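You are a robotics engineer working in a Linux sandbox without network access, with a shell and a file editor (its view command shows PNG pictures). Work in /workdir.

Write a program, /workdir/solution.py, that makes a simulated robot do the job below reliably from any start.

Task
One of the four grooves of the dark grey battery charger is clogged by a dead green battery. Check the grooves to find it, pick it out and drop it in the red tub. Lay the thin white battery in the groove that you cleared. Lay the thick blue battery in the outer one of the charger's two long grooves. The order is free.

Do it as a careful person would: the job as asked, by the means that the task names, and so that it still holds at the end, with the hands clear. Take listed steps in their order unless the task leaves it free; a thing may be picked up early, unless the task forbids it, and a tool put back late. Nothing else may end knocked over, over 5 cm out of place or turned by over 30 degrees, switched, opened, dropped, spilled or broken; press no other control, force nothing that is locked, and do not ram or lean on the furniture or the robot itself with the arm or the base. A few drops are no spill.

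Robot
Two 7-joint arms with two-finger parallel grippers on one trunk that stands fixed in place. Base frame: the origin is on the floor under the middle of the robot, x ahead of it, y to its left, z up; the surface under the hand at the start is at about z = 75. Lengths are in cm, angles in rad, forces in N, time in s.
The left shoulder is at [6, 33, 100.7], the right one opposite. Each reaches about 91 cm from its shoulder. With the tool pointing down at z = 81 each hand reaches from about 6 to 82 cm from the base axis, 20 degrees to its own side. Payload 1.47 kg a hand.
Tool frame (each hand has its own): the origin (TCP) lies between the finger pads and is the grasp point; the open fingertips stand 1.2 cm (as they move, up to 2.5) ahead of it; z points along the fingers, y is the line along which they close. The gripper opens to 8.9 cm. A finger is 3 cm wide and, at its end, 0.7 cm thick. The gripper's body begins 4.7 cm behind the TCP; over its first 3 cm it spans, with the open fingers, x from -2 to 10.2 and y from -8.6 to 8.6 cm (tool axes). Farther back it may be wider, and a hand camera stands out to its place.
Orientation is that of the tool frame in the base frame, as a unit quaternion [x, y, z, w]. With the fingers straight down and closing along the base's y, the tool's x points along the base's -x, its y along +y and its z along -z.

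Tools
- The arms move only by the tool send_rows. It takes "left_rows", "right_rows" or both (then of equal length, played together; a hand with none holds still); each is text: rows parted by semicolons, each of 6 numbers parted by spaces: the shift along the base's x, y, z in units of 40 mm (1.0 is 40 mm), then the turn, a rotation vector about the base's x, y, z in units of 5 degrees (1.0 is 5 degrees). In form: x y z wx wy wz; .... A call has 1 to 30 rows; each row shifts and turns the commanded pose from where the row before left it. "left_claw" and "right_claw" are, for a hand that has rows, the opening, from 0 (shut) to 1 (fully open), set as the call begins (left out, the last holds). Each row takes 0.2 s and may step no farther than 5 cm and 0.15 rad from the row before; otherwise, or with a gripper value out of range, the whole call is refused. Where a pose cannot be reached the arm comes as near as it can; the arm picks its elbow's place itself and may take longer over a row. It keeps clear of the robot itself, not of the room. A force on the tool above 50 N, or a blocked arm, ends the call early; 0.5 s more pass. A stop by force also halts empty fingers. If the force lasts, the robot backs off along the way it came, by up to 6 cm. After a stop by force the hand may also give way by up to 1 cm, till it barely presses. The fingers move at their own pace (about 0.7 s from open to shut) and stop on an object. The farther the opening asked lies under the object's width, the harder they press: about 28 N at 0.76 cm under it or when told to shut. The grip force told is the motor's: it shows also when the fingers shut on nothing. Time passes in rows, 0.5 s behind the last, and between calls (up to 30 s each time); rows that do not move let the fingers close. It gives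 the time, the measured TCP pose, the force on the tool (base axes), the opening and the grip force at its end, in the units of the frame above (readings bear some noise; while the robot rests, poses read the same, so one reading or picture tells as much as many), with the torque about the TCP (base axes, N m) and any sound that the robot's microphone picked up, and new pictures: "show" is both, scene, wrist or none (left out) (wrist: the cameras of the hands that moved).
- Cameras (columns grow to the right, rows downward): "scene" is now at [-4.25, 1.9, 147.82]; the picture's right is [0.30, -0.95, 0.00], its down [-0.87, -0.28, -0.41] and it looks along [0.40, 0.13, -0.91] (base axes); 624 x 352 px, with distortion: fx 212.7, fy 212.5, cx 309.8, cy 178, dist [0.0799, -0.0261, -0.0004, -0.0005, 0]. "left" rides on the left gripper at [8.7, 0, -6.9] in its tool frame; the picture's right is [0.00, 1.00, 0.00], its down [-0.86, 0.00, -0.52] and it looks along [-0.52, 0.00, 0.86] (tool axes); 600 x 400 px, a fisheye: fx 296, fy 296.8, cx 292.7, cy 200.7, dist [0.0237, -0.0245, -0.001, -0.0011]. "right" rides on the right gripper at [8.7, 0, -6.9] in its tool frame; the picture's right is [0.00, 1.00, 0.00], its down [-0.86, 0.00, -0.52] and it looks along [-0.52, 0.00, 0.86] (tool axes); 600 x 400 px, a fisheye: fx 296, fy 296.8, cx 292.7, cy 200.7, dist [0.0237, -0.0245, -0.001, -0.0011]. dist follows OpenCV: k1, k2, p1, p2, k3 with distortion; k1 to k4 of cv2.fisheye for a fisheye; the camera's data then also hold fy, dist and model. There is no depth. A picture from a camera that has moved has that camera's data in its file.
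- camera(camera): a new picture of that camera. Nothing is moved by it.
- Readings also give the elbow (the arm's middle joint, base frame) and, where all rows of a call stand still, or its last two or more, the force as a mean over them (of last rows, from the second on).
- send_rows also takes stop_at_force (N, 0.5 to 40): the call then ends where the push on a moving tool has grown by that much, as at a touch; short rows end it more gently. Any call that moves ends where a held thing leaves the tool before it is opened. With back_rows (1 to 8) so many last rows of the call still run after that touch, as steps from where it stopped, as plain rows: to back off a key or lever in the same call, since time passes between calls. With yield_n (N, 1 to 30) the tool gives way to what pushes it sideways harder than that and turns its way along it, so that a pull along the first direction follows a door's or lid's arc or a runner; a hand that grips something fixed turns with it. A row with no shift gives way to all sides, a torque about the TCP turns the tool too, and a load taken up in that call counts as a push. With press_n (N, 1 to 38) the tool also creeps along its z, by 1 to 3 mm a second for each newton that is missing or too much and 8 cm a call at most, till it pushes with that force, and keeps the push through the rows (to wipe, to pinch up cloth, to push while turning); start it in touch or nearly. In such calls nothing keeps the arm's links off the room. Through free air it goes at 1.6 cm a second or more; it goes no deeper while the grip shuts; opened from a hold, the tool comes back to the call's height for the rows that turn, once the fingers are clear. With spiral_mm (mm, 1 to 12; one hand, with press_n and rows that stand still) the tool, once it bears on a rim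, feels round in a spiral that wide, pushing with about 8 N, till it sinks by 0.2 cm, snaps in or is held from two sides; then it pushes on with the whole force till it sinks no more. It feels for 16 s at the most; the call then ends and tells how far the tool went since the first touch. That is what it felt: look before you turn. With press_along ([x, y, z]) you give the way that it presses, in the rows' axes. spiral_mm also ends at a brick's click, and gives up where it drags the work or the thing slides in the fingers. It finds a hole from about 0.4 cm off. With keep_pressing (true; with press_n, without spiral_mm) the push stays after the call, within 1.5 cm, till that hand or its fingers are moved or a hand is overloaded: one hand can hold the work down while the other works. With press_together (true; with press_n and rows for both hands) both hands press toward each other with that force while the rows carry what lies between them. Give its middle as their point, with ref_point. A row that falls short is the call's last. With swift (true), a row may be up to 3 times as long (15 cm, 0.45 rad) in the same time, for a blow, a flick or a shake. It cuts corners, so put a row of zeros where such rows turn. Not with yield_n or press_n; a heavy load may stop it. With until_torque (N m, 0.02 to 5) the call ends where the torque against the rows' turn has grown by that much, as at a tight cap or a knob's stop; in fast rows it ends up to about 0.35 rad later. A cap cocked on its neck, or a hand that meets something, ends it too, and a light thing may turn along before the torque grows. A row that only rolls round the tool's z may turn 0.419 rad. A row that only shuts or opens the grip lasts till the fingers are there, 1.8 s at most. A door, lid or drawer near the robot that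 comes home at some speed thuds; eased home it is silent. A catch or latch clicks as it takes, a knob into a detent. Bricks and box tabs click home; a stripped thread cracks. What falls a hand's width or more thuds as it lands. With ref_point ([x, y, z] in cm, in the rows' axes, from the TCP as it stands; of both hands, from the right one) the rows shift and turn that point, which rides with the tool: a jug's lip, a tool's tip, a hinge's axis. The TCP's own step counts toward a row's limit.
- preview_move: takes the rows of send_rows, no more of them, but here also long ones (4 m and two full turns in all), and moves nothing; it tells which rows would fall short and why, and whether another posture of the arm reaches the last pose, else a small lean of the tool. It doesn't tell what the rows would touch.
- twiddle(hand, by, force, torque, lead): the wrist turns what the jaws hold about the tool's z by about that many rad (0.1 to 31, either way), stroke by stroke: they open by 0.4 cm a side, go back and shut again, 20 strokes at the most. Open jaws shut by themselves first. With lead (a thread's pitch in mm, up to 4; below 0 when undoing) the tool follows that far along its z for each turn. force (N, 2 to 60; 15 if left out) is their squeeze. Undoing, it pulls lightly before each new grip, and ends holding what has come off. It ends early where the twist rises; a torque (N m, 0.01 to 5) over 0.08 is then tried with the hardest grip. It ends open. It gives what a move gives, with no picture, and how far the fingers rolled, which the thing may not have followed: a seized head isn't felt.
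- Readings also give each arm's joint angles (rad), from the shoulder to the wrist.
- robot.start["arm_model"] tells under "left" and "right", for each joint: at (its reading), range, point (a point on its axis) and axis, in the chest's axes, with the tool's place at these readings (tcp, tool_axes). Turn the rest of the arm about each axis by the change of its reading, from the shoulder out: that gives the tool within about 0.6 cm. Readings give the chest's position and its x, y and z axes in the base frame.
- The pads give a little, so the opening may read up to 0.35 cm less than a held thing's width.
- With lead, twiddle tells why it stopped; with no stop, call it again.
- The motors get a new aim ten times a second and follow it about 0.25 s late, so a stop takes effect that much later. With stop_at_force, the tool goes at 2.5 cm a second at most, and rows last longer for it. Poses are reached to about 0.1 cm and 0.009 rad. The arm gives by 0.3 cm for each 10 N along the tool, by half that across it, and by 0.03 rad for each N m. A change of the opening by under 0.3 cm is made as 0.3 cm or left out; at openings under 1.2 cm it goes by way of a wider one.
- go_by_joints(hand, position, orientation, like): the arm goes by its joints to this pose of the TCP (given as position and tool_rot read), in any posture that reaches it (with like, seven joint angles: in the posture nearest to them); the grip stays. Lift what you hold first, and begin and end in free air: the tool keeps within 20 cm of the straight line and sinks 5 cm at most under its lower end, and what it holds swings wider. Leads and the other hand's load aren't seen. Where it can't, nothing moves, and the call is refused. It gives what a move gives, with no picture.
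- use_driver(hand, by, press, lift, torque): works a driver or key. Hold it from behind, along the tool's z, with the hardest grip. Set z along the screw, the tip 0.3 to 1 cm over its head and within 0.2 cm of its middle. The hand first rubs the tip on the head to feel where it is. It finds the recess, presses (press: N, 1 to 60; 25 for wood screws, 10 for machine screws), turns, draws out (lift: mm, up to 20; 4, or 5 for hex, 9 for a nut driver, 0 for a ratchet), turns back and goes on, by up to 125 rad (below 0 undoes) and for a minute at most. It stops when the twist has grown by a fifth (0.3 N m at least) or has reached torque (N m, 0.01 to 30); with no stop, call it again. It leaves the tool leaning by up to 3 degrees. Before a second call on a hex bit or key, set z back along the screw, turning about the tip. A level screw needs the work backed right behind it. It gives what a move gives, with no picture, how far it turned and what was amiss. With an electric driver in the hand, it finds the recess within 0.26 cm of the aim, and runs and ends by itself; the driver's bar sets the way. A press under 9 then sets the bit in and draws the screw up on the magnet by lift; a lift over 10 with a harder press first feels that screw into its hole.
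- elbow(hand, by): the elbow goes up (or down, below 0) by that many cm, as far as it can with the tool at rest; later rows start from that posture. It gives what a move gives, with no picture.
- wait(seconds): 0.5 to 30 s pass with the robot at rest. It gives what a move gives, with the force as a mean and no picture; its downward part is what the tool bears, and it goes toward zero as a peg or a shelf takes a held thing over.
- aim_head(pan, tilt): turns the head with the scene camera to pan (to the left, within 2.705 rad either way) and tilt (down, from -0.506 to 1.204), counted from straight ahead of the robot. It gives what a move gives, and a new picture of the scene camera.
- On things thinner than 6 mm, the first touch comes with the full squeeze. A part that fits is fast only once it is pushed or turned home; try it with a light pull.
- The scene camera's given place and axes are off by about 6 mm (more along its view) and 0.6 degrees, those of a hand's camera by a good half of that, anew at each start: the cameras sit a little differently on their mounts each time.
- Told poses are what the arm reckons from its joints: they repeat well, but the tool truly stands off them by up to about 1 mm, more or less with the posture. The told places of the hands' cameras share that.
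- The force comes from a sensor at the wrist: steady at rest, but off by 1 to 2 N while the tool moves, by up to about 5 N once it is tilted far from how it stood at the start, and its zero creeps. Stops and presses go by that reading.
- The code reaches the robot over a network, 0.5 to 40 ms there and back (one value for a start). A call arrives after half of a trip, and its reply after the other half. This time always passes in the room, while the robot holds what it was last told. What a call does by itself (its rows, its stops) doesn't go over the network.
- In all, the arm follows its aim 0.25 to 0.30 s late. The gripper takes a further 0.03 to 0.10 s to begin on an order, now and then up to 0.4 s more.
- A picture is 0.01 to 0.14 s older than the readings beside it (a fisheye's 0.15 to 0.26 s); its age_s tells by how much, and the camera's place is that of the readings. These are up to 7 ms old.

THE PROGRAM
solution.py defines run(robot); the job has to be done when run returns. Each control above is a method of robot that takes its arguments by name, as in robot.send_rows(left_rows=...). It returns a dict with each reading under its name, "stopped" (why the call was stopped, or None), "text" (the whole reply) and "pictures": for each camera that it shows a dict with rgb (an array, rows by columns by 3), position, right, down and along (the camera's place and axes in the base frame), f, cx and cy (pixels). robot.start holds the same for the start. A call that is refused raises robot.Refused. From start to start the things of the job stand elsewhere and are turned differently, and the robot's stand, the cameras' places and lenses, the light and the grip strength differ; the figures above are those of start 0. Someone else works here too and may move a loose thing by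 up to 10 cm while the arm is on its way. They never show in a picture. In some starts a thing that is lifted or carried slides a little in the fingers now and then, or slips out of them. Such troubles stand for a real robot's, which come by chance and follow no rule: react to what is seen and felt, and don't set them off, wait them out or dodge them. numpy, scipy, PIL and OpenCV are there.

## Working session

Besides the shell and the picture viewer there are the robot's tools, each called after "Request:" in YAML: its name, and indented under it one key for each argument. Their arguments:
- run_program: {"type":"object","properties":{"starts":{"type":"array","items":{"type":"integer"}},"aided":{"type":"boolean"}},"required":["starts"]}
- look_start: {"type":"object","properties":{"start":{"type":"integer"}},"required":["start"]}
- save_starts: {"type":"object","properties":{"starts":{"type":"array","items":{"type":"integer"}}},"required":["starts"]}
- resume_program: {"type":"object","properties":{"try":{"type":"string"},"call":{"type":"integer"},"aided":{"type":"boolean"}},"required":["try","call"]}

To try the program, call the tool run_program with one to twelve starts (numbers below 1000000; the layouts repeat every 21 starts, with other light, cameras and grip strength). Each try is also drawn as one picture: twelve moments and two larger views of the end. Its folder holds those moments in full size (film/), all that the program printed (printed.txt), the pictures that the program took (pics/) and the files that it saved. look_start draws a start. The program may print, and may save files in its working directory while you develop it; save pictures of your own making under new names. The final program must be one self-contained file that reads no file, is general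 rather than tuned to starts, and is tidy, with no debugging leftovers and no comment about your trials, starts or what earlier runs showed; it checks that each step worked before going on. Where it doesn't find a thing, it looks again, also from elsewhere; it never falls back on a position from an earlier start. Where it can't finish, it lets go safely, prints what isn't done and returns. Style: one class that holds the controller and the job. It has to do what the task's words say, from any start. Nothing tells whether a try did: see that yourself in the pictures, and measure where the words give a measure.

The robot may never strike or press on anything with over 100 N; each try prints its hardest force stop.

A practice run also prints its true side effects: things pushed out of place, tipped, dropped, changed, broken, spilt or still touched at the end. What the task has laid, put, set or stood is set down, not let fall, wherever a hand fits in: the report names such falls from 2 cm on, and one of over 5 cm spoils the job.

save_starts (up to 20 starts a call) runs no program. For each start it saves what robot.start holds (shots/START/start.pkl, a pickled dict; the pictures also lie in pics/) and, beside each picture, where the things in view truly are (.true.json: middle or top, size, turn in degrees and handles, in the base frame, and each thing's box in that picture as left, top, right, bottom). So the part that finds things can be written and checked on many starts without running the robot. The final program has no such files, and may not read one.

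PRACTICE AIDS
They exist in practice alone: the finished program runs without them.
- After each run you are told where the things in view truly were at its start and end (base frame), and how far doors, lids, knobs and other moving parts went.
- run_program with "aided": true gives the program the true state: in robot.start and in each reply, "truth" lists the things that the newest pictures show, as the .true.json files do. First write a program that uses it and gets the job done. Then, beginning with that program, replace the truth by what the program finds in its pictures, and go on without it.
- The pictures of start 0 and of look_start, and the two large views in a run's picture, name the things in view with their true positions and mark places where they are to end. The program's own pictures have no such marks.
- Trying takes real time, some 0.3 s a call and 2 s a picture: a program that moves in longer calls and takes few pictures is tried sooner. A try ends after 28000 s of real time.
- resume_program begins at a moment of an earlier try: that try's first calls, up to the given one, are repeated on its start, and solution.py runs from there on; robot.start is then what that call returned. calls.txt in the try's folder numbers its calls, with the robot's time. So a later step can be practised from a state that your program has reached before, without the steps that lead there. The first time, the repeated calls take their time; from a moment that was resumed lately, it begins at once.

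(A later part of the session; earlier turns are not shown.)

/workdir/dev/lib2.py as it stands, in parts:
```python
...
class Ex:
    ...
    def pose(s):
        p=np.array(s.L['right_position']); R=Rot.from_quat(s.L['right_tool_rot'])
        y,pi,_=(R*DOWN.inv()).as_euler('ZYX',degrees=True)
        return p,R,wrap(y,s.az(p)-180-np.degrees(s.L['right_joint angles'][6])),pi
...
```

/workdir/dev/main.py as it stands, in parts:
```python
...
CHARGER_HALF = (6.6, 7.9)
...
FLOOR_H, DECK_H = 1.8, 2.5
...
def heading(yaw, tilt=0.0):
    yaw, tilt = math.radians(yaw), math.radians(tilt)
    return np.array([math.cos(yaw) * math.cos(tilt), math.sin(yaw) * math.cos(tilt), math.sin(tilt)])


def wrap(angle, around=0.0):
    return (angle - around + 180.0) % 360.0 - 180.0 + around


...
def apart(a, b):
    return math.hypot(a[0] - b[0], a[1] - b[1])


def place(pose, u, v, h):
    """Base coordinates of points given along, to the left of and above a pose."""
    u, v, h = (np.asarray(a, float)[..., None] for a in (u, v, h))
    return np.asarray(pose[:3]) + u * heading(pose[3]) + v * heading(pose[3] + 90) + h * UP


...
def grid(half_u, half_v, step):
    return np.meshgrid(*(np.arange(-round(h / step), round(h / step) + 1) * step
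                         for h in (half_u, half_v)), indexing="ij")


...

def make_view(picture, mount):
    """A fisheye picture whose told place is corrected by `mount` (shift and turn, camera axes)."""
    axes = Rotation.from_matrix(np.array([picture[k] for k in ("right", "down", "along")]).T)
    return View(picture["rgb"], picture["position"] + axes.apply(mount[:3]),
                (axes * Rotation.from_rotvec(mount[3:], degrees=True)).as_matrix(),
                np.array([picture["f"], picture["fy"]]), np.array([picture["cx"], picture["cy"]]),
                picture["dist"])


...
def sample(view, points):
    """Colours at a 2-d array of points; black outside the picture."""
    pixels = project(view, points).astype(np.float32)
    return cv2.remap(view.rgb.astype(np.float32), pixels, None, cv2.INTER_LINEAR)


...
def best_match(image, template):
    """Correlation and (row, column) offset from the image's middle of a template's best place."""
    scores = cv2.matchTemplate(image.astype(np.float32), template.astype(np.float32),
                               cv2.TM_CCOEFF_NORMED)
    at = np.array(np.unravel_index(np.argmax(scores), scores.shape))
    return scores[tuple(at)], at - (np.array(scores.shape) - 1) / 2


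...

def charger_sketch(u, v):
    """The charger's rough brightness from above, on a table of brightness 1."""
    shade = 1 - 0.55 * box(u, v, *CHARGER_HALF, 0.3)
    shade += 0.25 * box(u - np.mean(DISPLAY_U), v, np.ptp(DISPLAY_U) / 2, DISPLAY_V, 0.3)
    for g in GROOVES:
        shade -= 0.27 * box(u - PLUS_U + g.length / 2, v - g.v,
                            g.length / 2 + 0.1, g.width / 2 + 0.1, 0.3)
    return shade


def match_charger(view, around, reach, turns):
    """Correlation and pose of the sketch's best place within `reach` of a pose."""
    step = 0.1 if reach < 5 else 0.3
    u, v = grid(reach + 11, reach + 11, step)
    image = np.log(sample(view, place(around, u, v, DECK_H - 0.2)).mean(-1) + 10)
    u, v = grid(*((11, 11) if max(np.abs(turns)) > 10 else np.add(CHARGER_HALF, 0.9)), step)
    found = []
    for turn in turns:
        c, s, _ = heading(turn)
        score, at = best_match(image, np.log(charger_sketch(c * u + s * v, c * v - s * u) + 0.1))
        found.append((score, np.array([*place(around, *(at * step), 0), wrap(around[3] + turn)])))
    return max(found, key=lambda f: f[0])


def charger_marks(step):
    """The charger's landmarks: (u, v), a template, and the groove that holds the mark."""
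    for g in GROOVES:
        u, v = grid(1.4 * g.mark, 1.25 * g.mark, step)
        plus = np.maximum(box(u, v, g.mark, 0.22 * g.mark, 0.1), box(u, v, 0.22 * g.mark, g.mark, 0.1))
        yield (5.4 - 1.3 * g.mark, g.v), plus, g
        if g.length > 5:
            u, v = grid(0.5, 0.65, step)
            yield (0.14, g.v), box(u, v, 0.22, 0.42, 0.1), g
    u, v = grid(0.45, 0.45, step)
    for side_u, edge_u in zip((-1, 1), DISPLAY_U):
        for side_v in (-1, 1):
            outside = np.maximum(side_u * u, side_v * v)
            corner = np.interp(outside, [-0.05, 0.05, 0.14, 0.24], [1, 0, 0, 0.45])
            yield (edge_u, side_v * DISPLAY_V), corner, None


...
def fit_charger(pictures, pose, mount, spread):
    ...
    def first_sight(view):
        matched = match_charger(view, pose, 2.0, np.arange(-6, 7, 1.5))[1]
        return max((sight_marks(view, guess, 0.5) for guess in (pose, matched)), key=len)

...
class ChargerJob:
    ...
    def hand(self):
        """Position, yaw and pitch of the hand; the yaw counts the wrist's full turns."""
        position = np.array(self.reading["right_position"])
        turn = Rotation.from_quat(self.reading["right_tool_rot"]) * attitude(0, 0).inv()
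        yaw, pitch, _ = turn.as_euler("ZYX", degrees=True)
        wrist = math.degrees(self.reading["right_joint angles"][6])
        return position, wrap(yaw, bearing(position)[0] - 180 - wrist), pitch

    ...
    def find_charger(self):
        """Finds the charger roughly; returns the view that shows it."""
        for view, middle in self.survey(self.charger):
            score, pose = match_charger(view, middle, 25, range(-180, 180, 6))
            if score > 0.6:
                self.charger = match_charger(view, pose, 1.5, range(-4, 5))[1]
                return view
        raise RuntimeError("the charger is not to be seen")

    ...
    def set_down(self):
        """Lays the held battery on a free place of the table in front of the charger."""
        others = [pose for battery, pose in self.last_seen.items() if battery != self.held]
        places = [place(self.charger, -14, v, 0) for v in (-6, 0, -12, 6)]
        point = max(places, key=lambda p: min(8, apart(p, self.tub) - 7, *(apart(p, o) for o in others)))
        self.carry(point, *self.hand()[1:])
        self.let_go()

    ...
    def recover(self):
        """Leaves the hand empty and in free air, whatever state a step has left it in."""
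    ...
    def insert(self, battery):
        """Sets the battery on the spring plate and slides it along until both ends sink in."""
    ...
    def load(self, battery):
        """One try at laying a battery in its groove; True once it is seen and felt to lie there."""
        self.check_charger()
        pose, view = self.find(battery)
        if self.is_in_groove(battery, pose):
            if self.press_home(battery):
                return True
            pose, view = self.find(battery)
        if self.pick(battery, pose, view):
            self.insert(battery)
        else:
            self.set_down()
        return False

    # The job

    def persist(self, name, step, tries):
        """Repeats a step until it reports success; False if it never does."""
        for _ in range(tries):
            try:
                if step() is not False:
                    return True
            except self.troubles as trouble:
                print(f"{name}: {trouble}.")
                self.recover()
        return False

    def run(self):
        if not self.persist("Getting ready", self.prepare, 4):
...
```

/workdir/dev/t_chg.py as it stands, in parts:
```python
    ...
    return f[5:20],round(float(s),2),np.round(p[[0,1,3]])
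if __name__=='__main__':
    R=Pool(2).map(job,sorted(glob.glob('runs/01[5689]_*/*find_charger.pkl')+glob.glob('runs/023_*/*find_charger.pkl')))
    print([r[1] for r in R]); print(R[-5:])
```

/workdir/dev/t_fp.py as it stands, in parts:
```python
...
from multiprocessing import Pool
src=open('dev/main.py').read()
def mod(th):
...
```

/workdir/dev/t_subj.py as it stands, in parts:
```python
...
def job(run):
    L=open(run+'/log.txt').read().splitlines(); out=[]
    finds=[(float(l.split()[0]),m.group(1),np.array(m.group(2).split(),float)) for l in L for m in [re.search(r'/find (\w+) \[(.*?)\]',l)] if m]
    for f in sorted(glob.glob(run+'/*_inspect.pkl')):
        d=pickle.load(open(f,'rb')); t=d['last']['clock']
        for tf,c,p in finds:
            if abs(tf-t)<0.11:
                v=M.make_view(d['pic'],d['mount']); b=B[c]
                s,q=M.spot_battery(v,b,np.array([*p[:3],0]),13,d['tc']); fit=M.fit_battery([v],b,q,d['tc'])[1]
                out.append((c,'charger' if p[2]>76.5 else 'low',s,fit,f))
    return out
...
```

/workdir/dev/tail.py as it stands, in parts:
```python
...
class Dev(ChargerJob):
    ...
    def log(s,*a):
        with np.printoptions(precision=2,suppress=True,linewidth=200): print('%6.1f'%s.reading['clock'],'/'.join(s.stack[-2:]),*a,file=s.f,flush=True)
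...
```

View /workdir/dev/o.png

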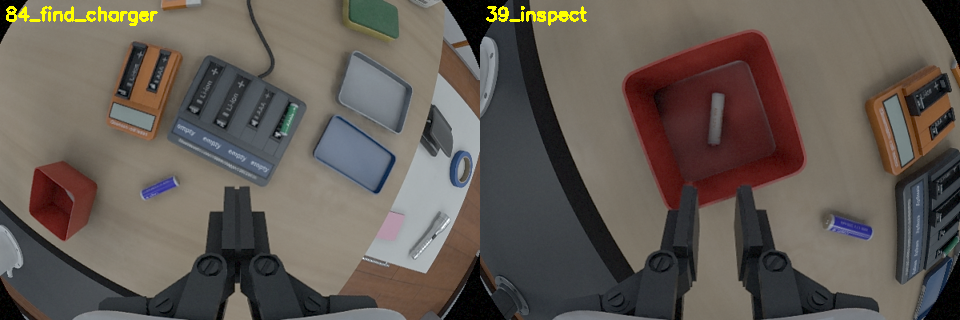

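```bash
cd /workdir && cat > dev/t_chg2.py <<'EOF'
import sys,pickle,glob,numpy as np,cv2,re
from multiprocessing import Pool
src=open('dev/main.py').read()
old="DECK_H - 0.2)).mean(-1) + 10)"
def mod(new):
    g={}; exec(src.replace(old,new),g); return g
G={'mean':mod(old),'max':mod("DECK_H - 0.2)).max(-1) + 10)")}
def job(f):
    d=pickle.load(open(f,'rb')); out=[]
    c=np.array(re.search(r'charger \[(.*?)\]',open(f.rsplit('/',1)[0]+'/log.txt').read()).group(1).split(),float)
    for g in G.values():
        v=g['make_view'](d['pic'],d['mount']); ray=v.axes[:,2]; mid=np.array([*(v.origin+ray*(75-v.origin[2])/ray[2])[:2],75,0])
        u,w=g['grid'](36,36,0.3); P=g['place'](mid,u,w,2.3); S=g['sample'](v,P)
        im=np.log((S.max(-1) if g is G['max'] else S.mean(-1))+10).astype(np.float32)
        a,b=g['grid'](11,11,0.3); best=None
        for t in range(-180,180,6):
            cs,sn,_=g['heading'](t); sc=cv2.matchTemplate(im,np.log(g['charger_sketch'](cs*a+sn*b,cs*b-sn*a)+0.1).astype(np.float32),cv2.TM_CCOEFF_NORMED)
            k=(len(im)-len(sc))//2; near=np.hypot(P[k:-k,k:-k,0]-c[0],P[k:-k,k:-k,1]-c[1])<3
            ok=abs(g['wrap'](t-c[3]))<10
            r=[sc[near].max() if near.any() and ok else 0, sc[near].max() if near.any() and abs(g['wrap'](t-c[3]))>30 else 0, sc[np.hypot(P[k:-k,k:-k,0]-c[0],P[k:-k,k:-k,1]-c[1])>7].max()]
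            best=r if best is None else np.maximum(best,r)
        out.append(best)
    return out
if __name__=='__main__':
    F=sorted(glob.glob('runs/01[5689]_*/*find_charger.pkl')+glob.glob('runs/023_*/*find_charger.pkl'))
    R=np.array(Pool(2).map(job,F))
    for i,k in enumerate(G): print(k,'true',np.round(np.percentile(R[:,i,0],[0,50]),2),'turned',np.round(np.percentile(R[:,i,1],[50,100]),2),'elsewhere',np.round(np.percentile(R[:,i,2],[50,100]),2),'least margin',np.round((R[:,i,0]-R[:,i,1]).min(),2),np.round((R[:,i,0]-R[:,i,2]).min(),2))
EOF
python3 dev/t_chg2.py
cat > dev/exp7.py <<'EOF'

def run(robot):
    d=Dev(robot); print(np.round(np.hstack(d.hand()),1),d.reading['right_joint angles'],d.reading['text'][:330])
    print([j['range'] for j in robot.start['arm_model']['right']['joints']] if 'arm_model' in robot.start else '')
EOF
cat dev/main.py dev/tail.py dev/exp7.py > solution.py; python3 - <<'EOF'
import pickle
s=pickle.load(open('/workdir/shots/0/start.pkl','rb')); m=s['arm_model']['right']
print([j['range'] for j in m['joints']] if 'joints' in m else m.keys())
for n in ('32_inspect','33_inspect','17_inspect'):
    l=pickle.load(open(f'/workdir/runs/023_start22/{n}.pkl','rb'))['last']; print(n,l['clock'],l['right_position'],l['right_joint angles'],l['text'][:260].replace('\n',' '))
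EOF
```

```text
mean true [0.62 0.74] turned [0.61 0.64] elsewhere [0.58 0.75] least margin 0.06 -0.08
max true [0.62 0.76] turned [0.63 0.66] elsewhere [0.58 0.72] least margin 0.06 -0.06
dict_keys(['at', 'range', 'point', 'axis', 'slides', 'tcp', 'tool_axes'])
32_inspect 409.4 [41.55, -9.39, 86.46] [1.197, 0.4, -1.021, 2.14, -2.161, -0.829, 1.429] clock: 409.4 left_position: [22.05, 62.07, 112.06] left_tool_rot: [0.0, 1.0, 0.0, 0.0] left_ft_force: [-0.6, 0.3, 0.1] left_mean force: [-0.61, 0.15, 0.08] left_torque: [-0.04, -0.11, -0.01] left_grip_width: 8.88 left_gripper_force: 0.1 left_joint angles: [1.1
33_inspect 431.3 [41.75, -9.33, 86.36] [0.288, -0.11, 0.248, 2.576, 0.661, 0.459, -1.283] clock: 431.3 left_position: [22.05, 62.07, 112.06] left_tool_rot: [0.0, 1.0, 0.0, 0.0] left_ft_force: [-0.8, -0.1, 0.3] left_mean force: [-0.73, -0.08, 0.35] left_torque: [0.02, -0.14, -0.01] left_grip_width: 8.88 left_gripper_force: 0.0 left_joint angles: [1.
17_inspect 182.0 [42.63, -21.68, 86.38] [0.173, -0.145, -0.033, 2.557, 0.56, 0.754, -1.843] clock: 182.0 left_position: [22.06, 62.06, 112.06] left_tool_rot: [0.0, 1.0, 0.0, 0.0] left_ft_force: [0.3, -0.3, 0.0] left_mean force: [0.17, -0.25, 0.1] left_torque: [0.04, 0.04, 0.0] left_grip_width: 8.88 left_gripper_force: 0.0 left_joint angles: [1.159, -
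```

```bash
cd /workdir && python3 - <<'EOF'
s=open('dev/main.py').read()
def rep(a,b):
    global s
    assert s.count(a)==1,(s.count(a),a)
    s=s.replace(a,b)
def between(a,b,new):
    global s
    i=s.index(a); j=s.index(b,i); s=s[:i]+new+s[j:]
between("def match_charger(","def charger_marks(",'''def sketch_matches(view, around, reach, turns, half_size, step):
    """For each turn, the correlation and pose of the sketch's best place near a pose; best first."""
    u, v = grid(*np.add(half_size, reach), step)
    image = np.log(sample(view, place(around, u, v, DECK_H - 0.2)).max(-1) + 10)
    u, v = grid(*half_size, step)
    found = []
    for turn in turns:
        c, s, _ = heading(turn)
        score, at = best_match(image, np.log(charger_sketch(c * u + s * v, c * v - s * u) + 0.1))
        found.append((score, np.array([*place(around, *(at * step), 0), wrap(around[3] + turn)])))
    return sorted(found, key=lambda f: -f[0])


def match_charger(view, pose):
    """Correlation and pose of the best match of the charger's grooves and display near a pose."""
    return sketch_matches(view, pose, 2.0, np.arange(-6, 7, 1.5), np.subtract(CHARGER_HALF, 0.4), 0.1)[0]


def spot_charger(view, around):
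    """Like `match_charger`, but tries the dark rectangles of a wide area, turned any way."""
    outlines = [pose for shift in (-12, 12) for _, pose in sketch_matches(
        view, around + [0, shift, 0, 0], 18, range(-180, 180, 6), (11, 11), 0.3)[:8]]
    return max((match_charger(view, pose) for pose in outlines), key=lambda f: f[0])


''')
rep("        matched = match_charger(view, pose, 2.0, np.arange(-6, 7, 1.5))[1]\n","        matched = match_charger(view, pose)[1]\n")
rep('''            score, pose = match_charger(view, middle, 25, range(-180, 180, 6))
            if score > 0.6:
                self.charger = match_charger(view, pose, 1.5, range(-4, 5))[1]
''','''            score, pose = spot_charger(view, middle)
            if score > 0.5:
                self.charger = pose
''')
rep('''        else:
            self.set_down()
        return False
''','''        else:
            self.recover()
        return False
''')
open('dev/main.py','w').write(s)
EOF
cat > dev/t_chg3.py <<'EOF'
import sys,pickle,glob,numpy as np,cv2,re,time
from multiprocessing import Pool
sys.path.insert(0,'dev'); import main as M
def job(f):
    d=pickle.load(open(f,'rb'))
    c=np.array(re.search(r'charger \[(.*?)\]',open(f.rsplit('/',1)[0]+'/log.txt').read()).group(1).split(),float)
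    v=M.make_view(d['pic'],d['mount']); ray=v.axes[:,2]; mid=np.array([*(v.origin+ray*(75-v.origin[2])/ray[2])[:2],75,0]); t0=time.time()
    if 'charger' in f: mid=np.array([45,-8,75,0.]) if d['charger'] is None else np.array([*d['charger'][:2],75,0])
    O=[pose for shift in (-12, 12) for _, pose in M.sketch_matches(v, mid + [0, shift, 0, 0], 18, range(-180, 180, 6), (11, 11), 0.3)[:8]]
    R=[M.match_charger(v,p) for p in O]; good=[M.apart(p,c)<1.5 and abs(M.wrap(p[3]-c[3]))<5 for s,p in R]
    tr=[(s,M.apart(p,c)) for (s,p),g in zip(R,good) if g]
    return (*max(tr,default=(0,0)),max([s for (s,p),g in zip(R,good) if not g and (M.apart(p,c)>3 or abs(M.wrap(p[3]-c[3]))>20)],default=0),time.time()-t0)
if __name__=='__main__':
    for pat in (glob.glob('runs/01[5689]_*/*find_charger.pkl')+glob.glob('runs/023_*/*find_charger.pkl'),glob.glob('runs/023_*/[45]*_find.pkl')+glob.glob('runs/018_*/*_find.pkl')):
        R=np.array(Pool(2).map(job,sorted(pat)))
        print('true',np.round(np.sort(R[:,0]),2).tolist(),'\nerr max %.2f'%R[:,1].max(),'false',np.round(np.percentile(R[:,2],[50,90,100]),2),'t',R[:,3].mean().round(1))
EOF
python3 dev/t_chg3.py
```

```text
true [0.0, 0.0, 0.0, 0.63, 0.64, 0.64, 0.65, 0.65, 0.66, 0.66, 0.66, 0.66, 0.67, 0.67, 0.67, 0.67, 0.67, 0.67, 0.67, 0.68, 0.68, 0.68, 0.68, 0.68, 0.68, 0.69, 0.69, 0.69, 0.71] 
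err max 1.49 false [0.49 0.54 0.57] t 0.5
true [0.0, 0.0, 0.0, 0.0, 0.0, 0.0, 0.0, 0.0, 0.0, 0.52, 0.55, 0.56, 0.57, 0.58, 0.58, 0.63, 0.64, 0.67, 0.68, 0.68, 0.69, 0.69, 0.69, 0.69, 0.7, 0.7, 0.71] 
err max 1.10 false [0.55 0.61 0.65] t 0.7
```

```bash
cd /workdir && cat > dev/t_chg4.py <<'EOF'
import sys,pickle,glob,numpy as np,cv2,re
from multiprocessing import Pool
sys.path.insert(0,'dev'); import main as M
SIG=(0.6,1.0,2.0)
def job(f):
    d=pickle.load(open(f,'rb')); out=[]
    c=np.array(re.search(r'charger \[(.*?)\]',open(f.rsplit('/',1)[0]+'/log.txt').read()).group(1).split(),float)
    v=M.make_view(d['pic'],d['mount']); ray=v.axes[:,2]; mid=np.array([*(v.origin+ray*(75-v.origin[2])/ray[2])[:2],75,0])
    if 'charger' in f: mid=np.array([45,-8,75,0.]) if d['charger'] is None else np.array([*d['charger'][:2],75,0])
    st=0.25; u,w=M.grid(36,36,st); P=M.place(mid,u,w,2.3); S=M.sample(v,P); a,b=M.grid(11,11,st)
    for sg in SIG:
        hp=lambda x: (x-cv2.GaussianBlur(x,None,sg/st)).astype(np.float32)
        im=hp(np.log(S.max(-1)+10)); best=None
        for t in range(-180,180,4):
            cs,sn,_=M.heading(t); sc=cv2.matchTemplate(im,hp(np.log(M.charger_sketch(cs*a+sn*b,cs*b-sn*a)+0.1)),cv2.TM_CCOEFF_NORMED)
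            k=(len(im)-len(sc))//2; D=np.hypot(P[k:-k,k:-k,0]-c[0],P[k:-k,k:-k,1]-c[1]); near=D<1.5; dt=abs(M.wrap(t-c[3]))
            r=[sc[near].max() if near.any() and dt<7 else 0, sc[D>2.5].max() if dt<15 else sc.max()]
            best=r if best is None else np.maximum(best,r)
        out.append(best)
    return out
if __name__=='__main__':
    for pat in (glob.glob('runs/01[5689]_*/*find_charger.pkl')+glob.glob('runs/023_*/*find_charger.pkl'),glob.glob('runs/023_*/[45]*_find.pkl')+glob.glob('runs/018_*/*_find.pkl')):
        R=np.array(Pool(2).map(job,sorted(pat)))
        for i,k in enumerate(SIG): print(k,'true',np.round(np.sort(R[:,i,0])[[0,1,2,3,5,8,11,14,-1]],2),'false',np.round(np.percentile(R[:,i,1],[50,90,100]),2))
EOF
python3 dev/t_chg4.py
```

```text
0.6 true [0.25 0.27 0.28 0.28 0.28 0.29 0.3  0.32 0.38] false [0.26 0.29 0.3 ]
1.0 true [0.29 0.31 0.31 0.31 0.33 0.34 0.35 0.36 0.4 ] false [0.28 0.3  0.31]
2.0 true [0.32 0.33 0.33 0.39 0.43 0.44 0.45 0.46 0.5 ] false [0.35 0.39 0.41]
0.6 true [0.   0.04 0.04 0.05 0.15 0.22 0.26 0.26 0.39] false [0.23 0.27 0.28]
1.0 true [0.   0.   0.   0.02 0.15 0.27 0.29 0.3  0.41] false [0.25 0.32 0.34]
2.0 true [0.   0.09 0.12 0.15 0.18 0.33 0.37 0.4  0.51] false [0.35 0.37 0.42]
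```

```bash
cd /workdir && cat > dev/t_chg5.py <<'EOF'
import sys,pickle,glob,numpy as np,cv2,re
sys.path.insert(0,'dev'); import main as M
tiles=[]; acc=[]
for f in sorted(glob.glob('runs/01[89]_*/01_find_charger.pkl')):
    d=pickle.load(open(f,'rb'))
    c=np.array(re.search(r'charger \[(.*?)\]',open(f.rsplit('/',1)[0]+'/log.txt').read()).group(1).split(),float)
    v=M.make_view(d['pic'],d['mount']); p=M.match_charger(v,c)[1]
    u,w=M.grid(9,10,0.07); S=M.sample(v,M.place(p,u,w,2.3)); S=S/np.percentile(S[:20].max(-1),50)*200; acc.append(S)
    if len(tiles)<2: tiles.append(S)
m=np.mean(acc,0); tiles+= [m,np.dstack([M.charger_sketch(u,w)*200]*3)]
cv2.imwrite('dev/o.png',np.clip(np.hstack([t[::-1,::-1] for t in tiles]),0,255).astype(np.uint8)[...,::-1])
g=m.max(-1)/200
np.set_printoptions(linewidth=250)
print('v=5.7 ',np.round(g[::7,np.abs(w[0]-5.7).argmin()],1)); print('v=-4  ',np.round(g[::7,np.abs(w[0]+4).argmin()],1)); print('v=-2.2',np.round(g[::7,np.abs(w[0]+2.2).argmin()],1))
EOF
python3 dev/t_chg5.py
```

```text
v=5.7  [0.9 0.9 0.9 0.9 0.8 0.7 0.6 0.4 0.6 0.8 0.6 0.8 1.2 0.7 0.5 0.4 0.3 0.1 0.3 0.7 0.4 0.5 0.3 0.2 0.3 0.4 0.4 0.4 0.2 0.2 0.5 0.2 0.1 0.1 0.3 0.7 0.9]
v=-4   [1.  1.1 1.  0.9 0.9 0.7 0.4 0.6 0.9 0.5 0.7 0.7 0.7 0.7 0.4 0.5 0.3 0.5 0.5 0.5 0.5 0.5 0.5 0.5 0.5 0.5 0.5 0.5 0.5 0.5 0.5 0.5 0.5 0.4 0.8 0.8 0.9]
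v=-2.2 [1.  1.  1.  1.  0.8 0.7 0.5 0.5 1.  0.5 0.7 1.1 1.2 0.7 0.4 0.4 0.3 0.5 0.5 0.5 0.5 0.3 0.6 0.7 0.3 0.5 0.5 0.4 0.3 0.2 0.5 0.2 0.1 0.3 0.6 0.7 0.8]
```

View /workdir/dev/o.png

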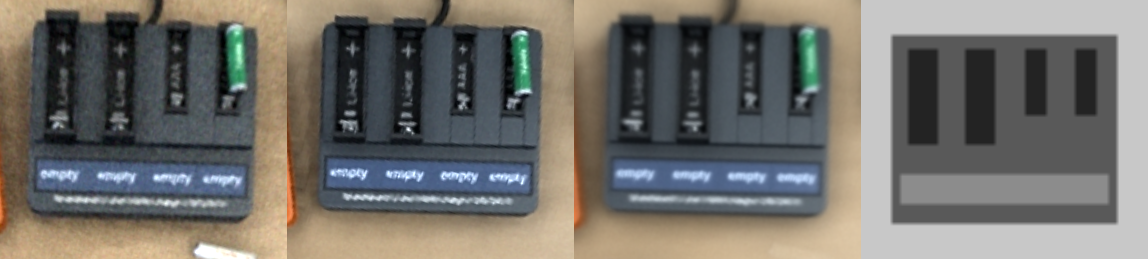

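```bash
cd /workdir && wc -l dev/main.py && sed -n 1,420p dev/main.py
```

```text
871 dev/main.py
"""Clears the clogged groove of a battery charger and lays two batteries in the charger.

The right arm does the work and finds everything with its hand camera. Lengths are in cm, angles
in degrees. A thing's pose is (x, y, z, yaw), a battery's (x, y, z, yaw, tilt), its yaw pointing
to its plus end. The hand's yaw points away from its camera, and its pitch raises the camera.
"""
import math
from collections import namedtuple

import cv2
import numpy as np
from scipy.optimize import least_squares
from scipy.spatial.transform import Rotation

UP = np.array([0.0, 0.0, 1.0])

# The robot. Offsets are in the tool frame.
SHOULDER = np.array([6.0, -33.0])
CAMERA_OFFSET = np.array([8.7, 0.0, -6.9])
MOUNT_SPREAD = np.array([0.25, 0.25, 0.55, 0.25, 0.25, 0.25])
FULL_OPENING = 8.9
TIP_OPEN, TIP_SHUT = 2.5, 2.4
LEFT_REST = (22.0, 62.0, 112.0)
RIGHT_REST = (45.0, -20.0, 105.0)
NOMINAL_TABLE = 75.0
SURVEY_POINTS = ((45, -8), (38, 20), (35, -28), (62, 15), (65, -22), (28, -3), (30, 38))

# Heights above the table: fingertips in free travel, and a carried battery.
TRAVEL_H, CARRY_H = 8.2, 4.8
TUB_SIDE, TUB_H = 9.5, 7.0

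# sleeve: the coloured length; bite: how far the fingertips reach below the axis;
# plus_print: the stretch, counted from the middle, that bears print on the plus half only.
Battery = namedtuple("Battery", "colour length diameter sleeve bite plus_print")
GREEN = Battery("green", 4.45, 1.05, 3.85, 0.4, (1.2, 1.8))
WHITE = Battery("white", 4.45, 1.05, 4.3, 0.27, (1.2, 1.8))
BLUE = Battery("blue", 6.5, 1.65, 5.85, 0.45, (0.6, 2.6))

# The charger in its own frame: u along the grooves toward their plus ends, v to the left,
# h above the table. rim, plate: h of a groove's rim and of the top of its spring plate;
# mark: half the size of the plus sign on its floor.
Groove = namedtuple("Groove", "v width length rim plate mark")
GROOVES = (Groove(-5.7, 1.3, 4.45, 2.53, 2.77, 0.33), Groove(-2.2, 1.3, 4.45, 2.53, 2.77, 0.33),
           Groove(1.7, 1.9, 6.5, 2.95, 3.38, 0.5), Groove(5.7, 1.9, 6.5, 2.95, 3.38, 0.5))
OUTER_LONG_GROOVE = GROOVES[3]
CHARGER_HALF = (6.6, 7.9)
PLUS_U = 5.53
FLOOR_H, DECK_H = 1.8, 2.5
BARE_DECK = (-1.5, -4.0)
DISPLAY_U, DISPLAY_V = (-5.23, -3.14), 7.29

View = namedtuple("View", "rgb origin axes focal centre dist")


# Geometry

def heading(yaw, tilt=0.0):
    yaw, tilt = math.radians(yaw), math.radians(tilt)
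    return np.array([math.cos(yaw) * math.cos(tilt), math.sin(yaw) * math.cos(tilt), math.sin(tilt)])


def wrap(angle, around=0.0):
    return (angle - around + 180.0) % 360.0 - 180.0 + around


def attitude(yaw, pitch):
    return Rotation.from_euler("ZY", [yaw, pitch + 180.0], degrees=True)


def bearing(point):
    """Direction and horizontal distance of a point from the right shoulder."""
    dx, dy = np.asarray(point[:2]) - SHOULDER
    return math.degrees(math.atan2(dy, dx)), math.hypot(dx, dy)


def lean(point):
    """The outward pitch that the hand needs to reach a point on the table."""
    return np.interp(bearing(point)[1], [69, 85], [0, 50])


def apart(a, b):
    return math.hypot(a[0] - b[0], a[1] - b[1])


def place(pose, u, v, h):
    """Base coordinates of points given along, to the left of and above a pose."""
    u, v, h = (np.asarray(a, float)[..., None] for a in (u, v, h))
    return np.asarray(pose[:3]) + u * heading(pose[3]) + v * heading(pose[3] + 90) + h * UP


def relative(pose, point):
    """The inverse of `place`, for one point."""
    return np.array([heading(pose[3]), heading(pose[3] + 90), UP]) @ (point[:3] - pose[:3])


def grid(half_u, half_v, step):
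    return np.meshgrid(*(np.arange(-round(h / step), round(h / step) + 1) * step
                         for h in (half_u, half_v)), indexing="ij")


def box(u, v, half_u, half_v, blur):
    """A soft-edged rectangle around the origin: 1 inside, 0 outside."""
    return (np.clip(0.5 + (half_u - abs(u)) / blur, 0, 1)
            * np.clip(0.5 + (half_v - abs(v)) / blur, 0, 1))


# Pictures

def make_view(picture, mount):
    """A fisheye picture whose told place is corrected by `mount` (shift and turn, camera axes)."""
    axes = Rotation.from_matrix(np.array([picture[k] for k in ("right", "down", "along")]).T)
    return View(picture["rgb"], picture["position"] + axes.apply(mount[:3]),
                (axes * Rotation.from_rotvec(mount[3:], degrees=True)).as_matrix(),
                np.array([picture["f"], picture["fy"]]), np.array([picture["cx"], picture["cy"]]),
                picture["dist"])


def project(view, points):
    q = (points - view.origin) @ view.axes
    radius = np.hypot(q[..., 0], q[..., 1]) + 1e-9
    angle = np.minimum(np.arctan2(radius, q[..., 2]), 1.4)
    bent = angle * np.polyval([*view.dist[3::-1], 1.0], angle * angle)
    return q[..., :2] * (bent / radius)[..., None] * view.focal + view.centre


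def sample(view, points):
    """Colours at a 2-d array of points; black outside the picture."""
    pixels = project(view, points).astype(np.float32)
    return cv2.remap(view.rgb.astype(np.float32), pixels, None, cv2.INTER_LINEAR)


def likeness(colours, colour, table_colour):
    """How much pixels look like a named colour, 0 to 1; the table's colour evens out the light."""
    r, g, b = np.moveaxis(np.log((colours + 6) / (table_colour + 6)), -1, 0)
    value, low, high = {"white": (np.minimum(b - 0.4 * r, r + 0.5), 0.0, 0.4),
                        "blue": (b - g, 0.35, 0.9),
                        "green": (g - (r + b) / 2, 0.1, 0.4),
                        "red": (r - g, 0.45, 0.85)}[colour]
    return np.clip((value - low) / (high - low), 0, 1).astype(np.float32)


def best_match(image, template):
    """Correlation and (row, column) offset from the image's middle of a template's best place."""
    scores = cv2.matchTemplate(image.astype(np.float32), template.astype(np.float32),
                               cv2.TM_CCOEFF_NORMED)
    at = np.array(np.unravel_index(np.argmax(scores), scores.shape))
    return scores[tuple(at)], at - (np.array(scores.shape) - 1) / 2


# Seeing the charger

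def charger_sketch(u, v):
    """The charger's rough brightness from above, on a table of brightness 1."""
    shade = 1 - 0.55 * box(u, v, *CHARGER_HALF, 0.3)
    shade += 0.25 * box(u - np.mean(DISPLAY_U), v, np.ptp(DISPLAY_U) / 2, DISPLAY_V, 0.3)
    for g in GROOVES:
        shade -= 0.27 * box(u - PLUS_U + g.length / 2, v - g.v,
                            g.length / 2 + 0.1, g.width / 2 + 0.1, 0.3)
    return shade


def sketch_matches(view, around, reach, turns, half_size, step):
    """For each turn, the correlation and pose of the sketch's best place near a pose; best first."""
    u, v = grid(*np.add(half_size, reach), step)
    image = np.log(sample(view, place(around, u, v, DECK_H - 0.2)).max(-1) + 10)
    u, v = grid(*half_size, step)
    found = []
    for turn in turns:
        c, s, _ = heading(turn)
        score, at = best_match(image, np.log(charger_sketch(c * u + s * v, c * v - s * u) + 0.1))
        found.append((score, np.array([*place(around, *(at * step), 0), wrap(around[3] + turn)])))
    return sorted(found, key=lambda f: -f[0])


def match_charger(view, pose):
    """Correlation and pose of the best match of the charger's grooves and display near a pose."""
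    return sketch_matches(view, pose, 2.0, np.arange(-6, 7, 1.5), np.subtract(CHARGER_HALF, 0.4), 0.1)[0]


def spot_charger(view, around):
    """Like `match_charger`, but tries the dark rectangles of a wide area, turned any way."""
    outlines = [pose for shift in (-12, 12) for _, pose in sketch_matches(
        view, around + [0, shift, 0, 0], 18, range(-180, 180, 6), (11, 11), 0.3)[:8]]
    return max((match_charger(view, pose) for pose in outlines), key=lambda f: f[0])


def charger_marks(step):
    """The charger's landmarks: (u, v), a template, and the groove that holds the mark."""
    for g in GROOVES:
        u, v = grid(1.4 * g.mark, 1.25 * g.mark, step)
        plus = np.maximum(box(u, v, g.mark, 0.22 * g.mark, 0.1), box(u, v, 0.22 * g.mark, g.mark, 0.1))
        yield (5.4 - 1.3 * g.mark, g.v), plus, g
        if g.length > 5:
            u, v = grid(0.5, 0.65, step)
            yield (0.14, g.v), box(u, v, 0.22, 0.42, 0.1), g
    u, v = grid(0.45, 0.45, step)
    for side_u, edge_u in zip((-1, 1), DISPLAY_U):
        for side_v in (-1, 1):
            outside = np.maximum(side_u * u, side_v * v)
            corner = np.interp(outside, [-0.05, 0.05, 0.14, 0.24], [1, 0, 0, 0.45])
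            yield (edge_u, side_v * DISPLAY_V), corner, None


def sight_marks(view, pose, reach):
    """The landmarks seen within `reach` of where `pose` puts them: rows of u, v, column, row."""
    step = 0.025
    seen = []
    for mark, template, groove in charger_marks(step):
        if groove:
            _, aside, above = relative(pose, view.origin) - (*mark, FLOOR_H)
            hidden = abs(aside) / above * (groove.rim - FLOOR_H)
            if hidden > groove.width / 2 - 0.7 * groove.mark:
                continue
        u, v = grid(*((np.array(template.shape) - 1) / 2 * step + reach), step)
        patch = sample(view, place(pose, mark[0] + u, mark[1] + v, FLOOR_H)).mean(-1)
        score, at = best_match(np.log(patch + 10), template)
        if score > 0.57 and abs(at * step).max() < reach - step:
            seen.append([*mark, *project(view, place(pose, *(mark + at * step), FLOOR_H))])
    return np.reshape(seen, (-1, 4))


def fit_charger(pictures, pose, mount, spread):
    """Fits the charger's pose to its landmarks, and the camera's mount within `spread`.

    Returns the pose, the mount and the least number of landmarks that agree in a picture.
    """
    def unpack(x):
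        return np.array([x[0], x[1], pose[2], x[2]]), mount + x[3:] * spread

    def misses(x):
        new_pose, new_mount = unpack(x)
        return [project(make_view(p, new_mount), place(new_pose, *m[:, :2].T, FLOOR_H)) - m[:, 2:]
                for p, m in zip(pictures, marks)]

    def solve(x):
        return least_squares(lambda x: np.append(np.concatenate(misses(x)), 0.5 * x[3:]), x,
                             loss="soft_l1", f_scale=0.7).x

    def first_sight(view):
        matched = match_charger(view, pose)[1]
        return max((sight_marks(view, guess, 0.5) for guess in (pose, matched)), key=len)

    marks = [first_sight(make_view(p, mount)) for p in pictures]
    x = solve(np.array([pose[0], pose[1], pose[3], *np.zeros(6)]))
    marks = [sight_marks(make_view(p, unpack(x)[1]), unpack(x)[0], 0.3) for p in pictures]
    x = solve(x)
    return *unpack(x), min(np.sum(np.hypot(*m.T) < 2.0) for m in misses(x))


# Seeing the tub and the batteries

def spot_tub(view, around, reach, table_colour):
    """The pose of the largest red footprint, and whether it has the tub's size; or None."""
    step = 0.2
    u, v = grid(reach, reach, step)
    red = [likeness(sample(view, place(around, u, v, h)), "red", table_colour) > 0.5
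           for h in (0.4, TUB_H - 0.2)]
    solid = [cv2.morphologyEx(r.astype(np.uint8), cv2.MORPH_CLOSE, np.ones((15, 15))) for r in red]
    outlines, _ = cv2.findContours(solid[0] & solid[1], cv2.RETR_EXTERNAL, cv2.CHAIN_APPROX_SIMPLE)
    outline = max(outlines, key=cv2.contourArea, default=None)
    if outline is None or cv2.contourArea(outline) * step ** 2 < 12:
        return None
    (column, row), sides, angle = cv2.minAreaRect(outline)
    middle = place(around, u[0, 0] + row * step, v[0, 0] + column * step, 0)
    return np.array([*middle, around[3] - angle]), abs(np.multiply(sides, step) - TUB_SIDE).max() < 1.3


def spot_bars(view, battery, around, reach, table_colour):
    """Contrast and pose of bars of the battery's colour and size, the clearest first."""
    step = 0.15
    u, v = grid(reach, reach, step)
    half_u, half_v = round(battery.sleeve / 2 / step), round(battery.diameter / 2 / step)
    margin = 4
    found = []
    for yaw in range(0, 180, 10):
        frame = (*around[:3], yaw)
        image = likeness(sample(view, place(frame, u, v, 0)), battery.colour, table_colour)
        halves = cv2.blur(image, (2 * half_v - 1, half_u | 1))
        sides = cv2.blur(image, (3, 2 * half_u + 1))
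        ends = cv2.blur(image, (2 * half_v + 1, 3))
        inside = np.minimum(*(np.roll(halves, s * (half_u // 2), 0) for s in (-1, 1)))
        outside = np.max([np.roll(sides, s * (half_v + margin), 1) for s in (-1, 1)]
                         + [np.roll(ends, s * (half_u + margin), 0) for s in (-1, 1)], 0)
        score = cv2.blur(inside - outside, (3, 3))
        at = np.unravel_index(np.argmax(score), score.shape)
        found.append((score[at], np.array([*place(frame, u[at], v[at], 0), yaw, 0.0])))
    found.sort(key=lambda f: -f[0])
    return [(contrast, pose) for k, (contrast, pose) in enumerate(found)
            if contrast > 0.2 and all(apart(pose, other) > 2 for _, other in found[:k])]


def sleeve_mask(view, points, battery, pose, blur):
    """1 where the line of sight to a point meets the battery's sleeve, else 0, with soft edges."""
    sight = points - view.origin
    sight /= np.linalg.norm(sight, axis=-1, keepdims=True)
    axis, radius = heading(*pose[3:]), battery.diameter / 2
    across = np.cross(sight, axis)
    sine = np.linalg.norm(across, axis=-1)
    offset = view.origin - pose[:3]
    aside = across @ offset / sine
    bulge = np.sqrt(np.maximum(radius ** 2 - aside ** 2, 0))
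    along = (np.cross(across, sight) @ offset / sine - (sight @ axis) * bulge) / sine
    return box(along, aside, battery.sleeve / 2, radius, blur)


def fit_battery(views, battery, pose, table_colour):
    """The battery's pose that fits the views best, and its least correlation with them.

    Height and tilt are fitted only from more than one view.
    """
    def standard(a):
        return (a - a.mean()).ravel() / (a.std() * math.sqrt(a.size) + 1e-6)

    def misses(x):
        return [standard(sleeve_mask(v, points, battery, pose + x * free, blur)) - image
                for v, image in zip(views, images)]

    several = len(views) > 1
    free = np.array([1, 1, several, 20, 20 * several])
    u, v = grid(battery.length / 2 + 1.0, battery.diameter / 2 + 0.8, 0.08)
    for blur in (0.6, 0.25, 0.15):
        points = place(pose, u, v, 0)
        images = [standard(likeness(sample(w, points), battery.colour, table_colour)) for w in views]
        x = least_squares(lambda x: np.append(misses(x), 0.03 * x), np.zeros(5), max_nfev=15).x
        worst = min(1 - miss @ miss / 2 for miss in misses(x))
        pose = pose + x * free
    return pose, worst


def spot_battery(view, battery, around, reach, table_colour):
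    """The likeliest pose of the battery within `reach` of a pose, and how sure it is, 0 to 1."""
    found = []
    for contrast, pose in spot_bars(view, battery, around, reach, table_colour)[:4]:
        pose, fit = fit_battery([view], battery, pose, table_colour)
        found.append((pose, min(fit, contrast + 0.35)))
    return max(found, key=lambda f: f[1], default=(None, 0.0))


def plus_print_ratio(view, battery, pose):
    """How much more print the battery shows toward its yaw than toward its other end."""
    near, far = battery.plus_print
    u, v = grid((far - near) / 2, 0.3 * battery.diameter, 0.05)
    top = np.sqrt(battery.diameter ** 2 / 4 - v ** 2)
    detail = []
    for side in (1, -1):
        along = u + side * (near + far) / 2
        points = place(pose, along, v, top + along * heading(*pose[3:])[2])
        patch = cv2.GaussianBlur(np.log(sample(view, points).mean(-1) + 10), None, 1.5)
        detail.append(np.diff(patch, axis=0).std(0).mean())
    return detail[0] / (detail[1] + 1e-9)


class ChargerJob:
    """The controller and the job. A step that fails raises RuntimeError and is tried anew."""

    def __init__(self, robot):
        self.robot = robot
        self.reading = robot.start
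        self.troubles = (RuntimeError, robot.Refused)
        self.mount = np.zeros(6)
        self.table = NOMINAL_TABLE
        self.table_colour = None
        self.charger = None
        self.tub = None
        self.grooves = {BLUE: OUTER_LONG_GROOVE}
        self.last_seen = {}
        self.held = None
        self.hold = None

    # The arm

    def hand(self):
        """Position, yaw and pitch of the hand; the yaw counts the wrist's full turns."""
        position = np.array(self.reading["right_position"])
        turn = Rotation.from_quat(self.reading["right_tool_rot"]) * attitude(0, 0).inv()
        yaw, pitch, _ = turn.as_euler("ZYX", degrees=True)
        wrist = math.degrees(self.reading["right_joint angles"][6])
        return position, wrap(yaw, bearing(position)[0] - 180 - wrist), pitch

    def tip_height(self):
        return self.hand()[0][2] - TIP_OPEN - self.table

    @staticmethod
    def reachable_yaw(yaw, point):
        """That yaw, in the turn of the wrist that reaches it at a point."""
        return wrap(yaw, bearing(point)[0] - 155)

    def send(self, rows, **options):
        """Plays rows of shift and turn; True if a guard's touch ended them."""
        text = ";".join(" ".join(f"{x:.5f}" for x in np.divide(row, [4, 4, 4, 5, 5, 5])) for row in rows)
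        self.reading = self.robot.send_rows(right_rows=text, **options)
        if self.held and self.reading["right_grip_width"] < self.held.diameter - 0.4:
            battery, self.held = self.held, None
            self.last_seen[battery] = np.array([*self.hand()[0], self.hand()[1], 0.0])
            raise RuntimeError("it slipped out of the fingers")
        if self.reading["stopped"] and "stop_at_force" not in options:
            raise RuntimeError(f"the arm was stopped: {self.reading['stopped']}")
        return bool(self.reading["stopped"])

    def move(self, position, yaw=None, pitch=None, step=None, must_arrive=True, **options):
        """Moves the hand in a straight line; True if a guard's touch ended the move."""
        _, start_yaw, start_pitch = self.hand()
        goal = np.array([*position, start_yaw if yaw is None else yaw,
                         start_pitch if pitch is None else pitch])
        step = step or (2.0 if self.held else 3.0)
        for _ in range(6):
            start = np.hstack(self.hand())
            way = goal - start
            count = max(1, math.ceil(max(np.linalg.norm(way[:3]) / step, math.hypot(*way[3:]) / 7.5)))
            turns = [Rotation.from_quat(self.reading["right_tool_rot"])]
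            turns += [attitude(*(start + way * k / count)[3:]) for k in range(1, count + 1)]
            rows = [[*way[:3] / count, *(b * a.inv()).as_rotvec(degrees=True)]
                    for a, b in zip(turns, turns[1:])]
            if self.send((rows + [np.zeros(6)] * 2)[:30], **options):
                return True
            left = abs(goal - np.hstack(self.hand()))
            if left[:3].max() < 0.2 and left[3:].max() < 1.5 or "stop_at_force" in options and count <= 30:
                return False
        if must_arrive:
            raise RuntimeError("the arm cannot reach its place")
```

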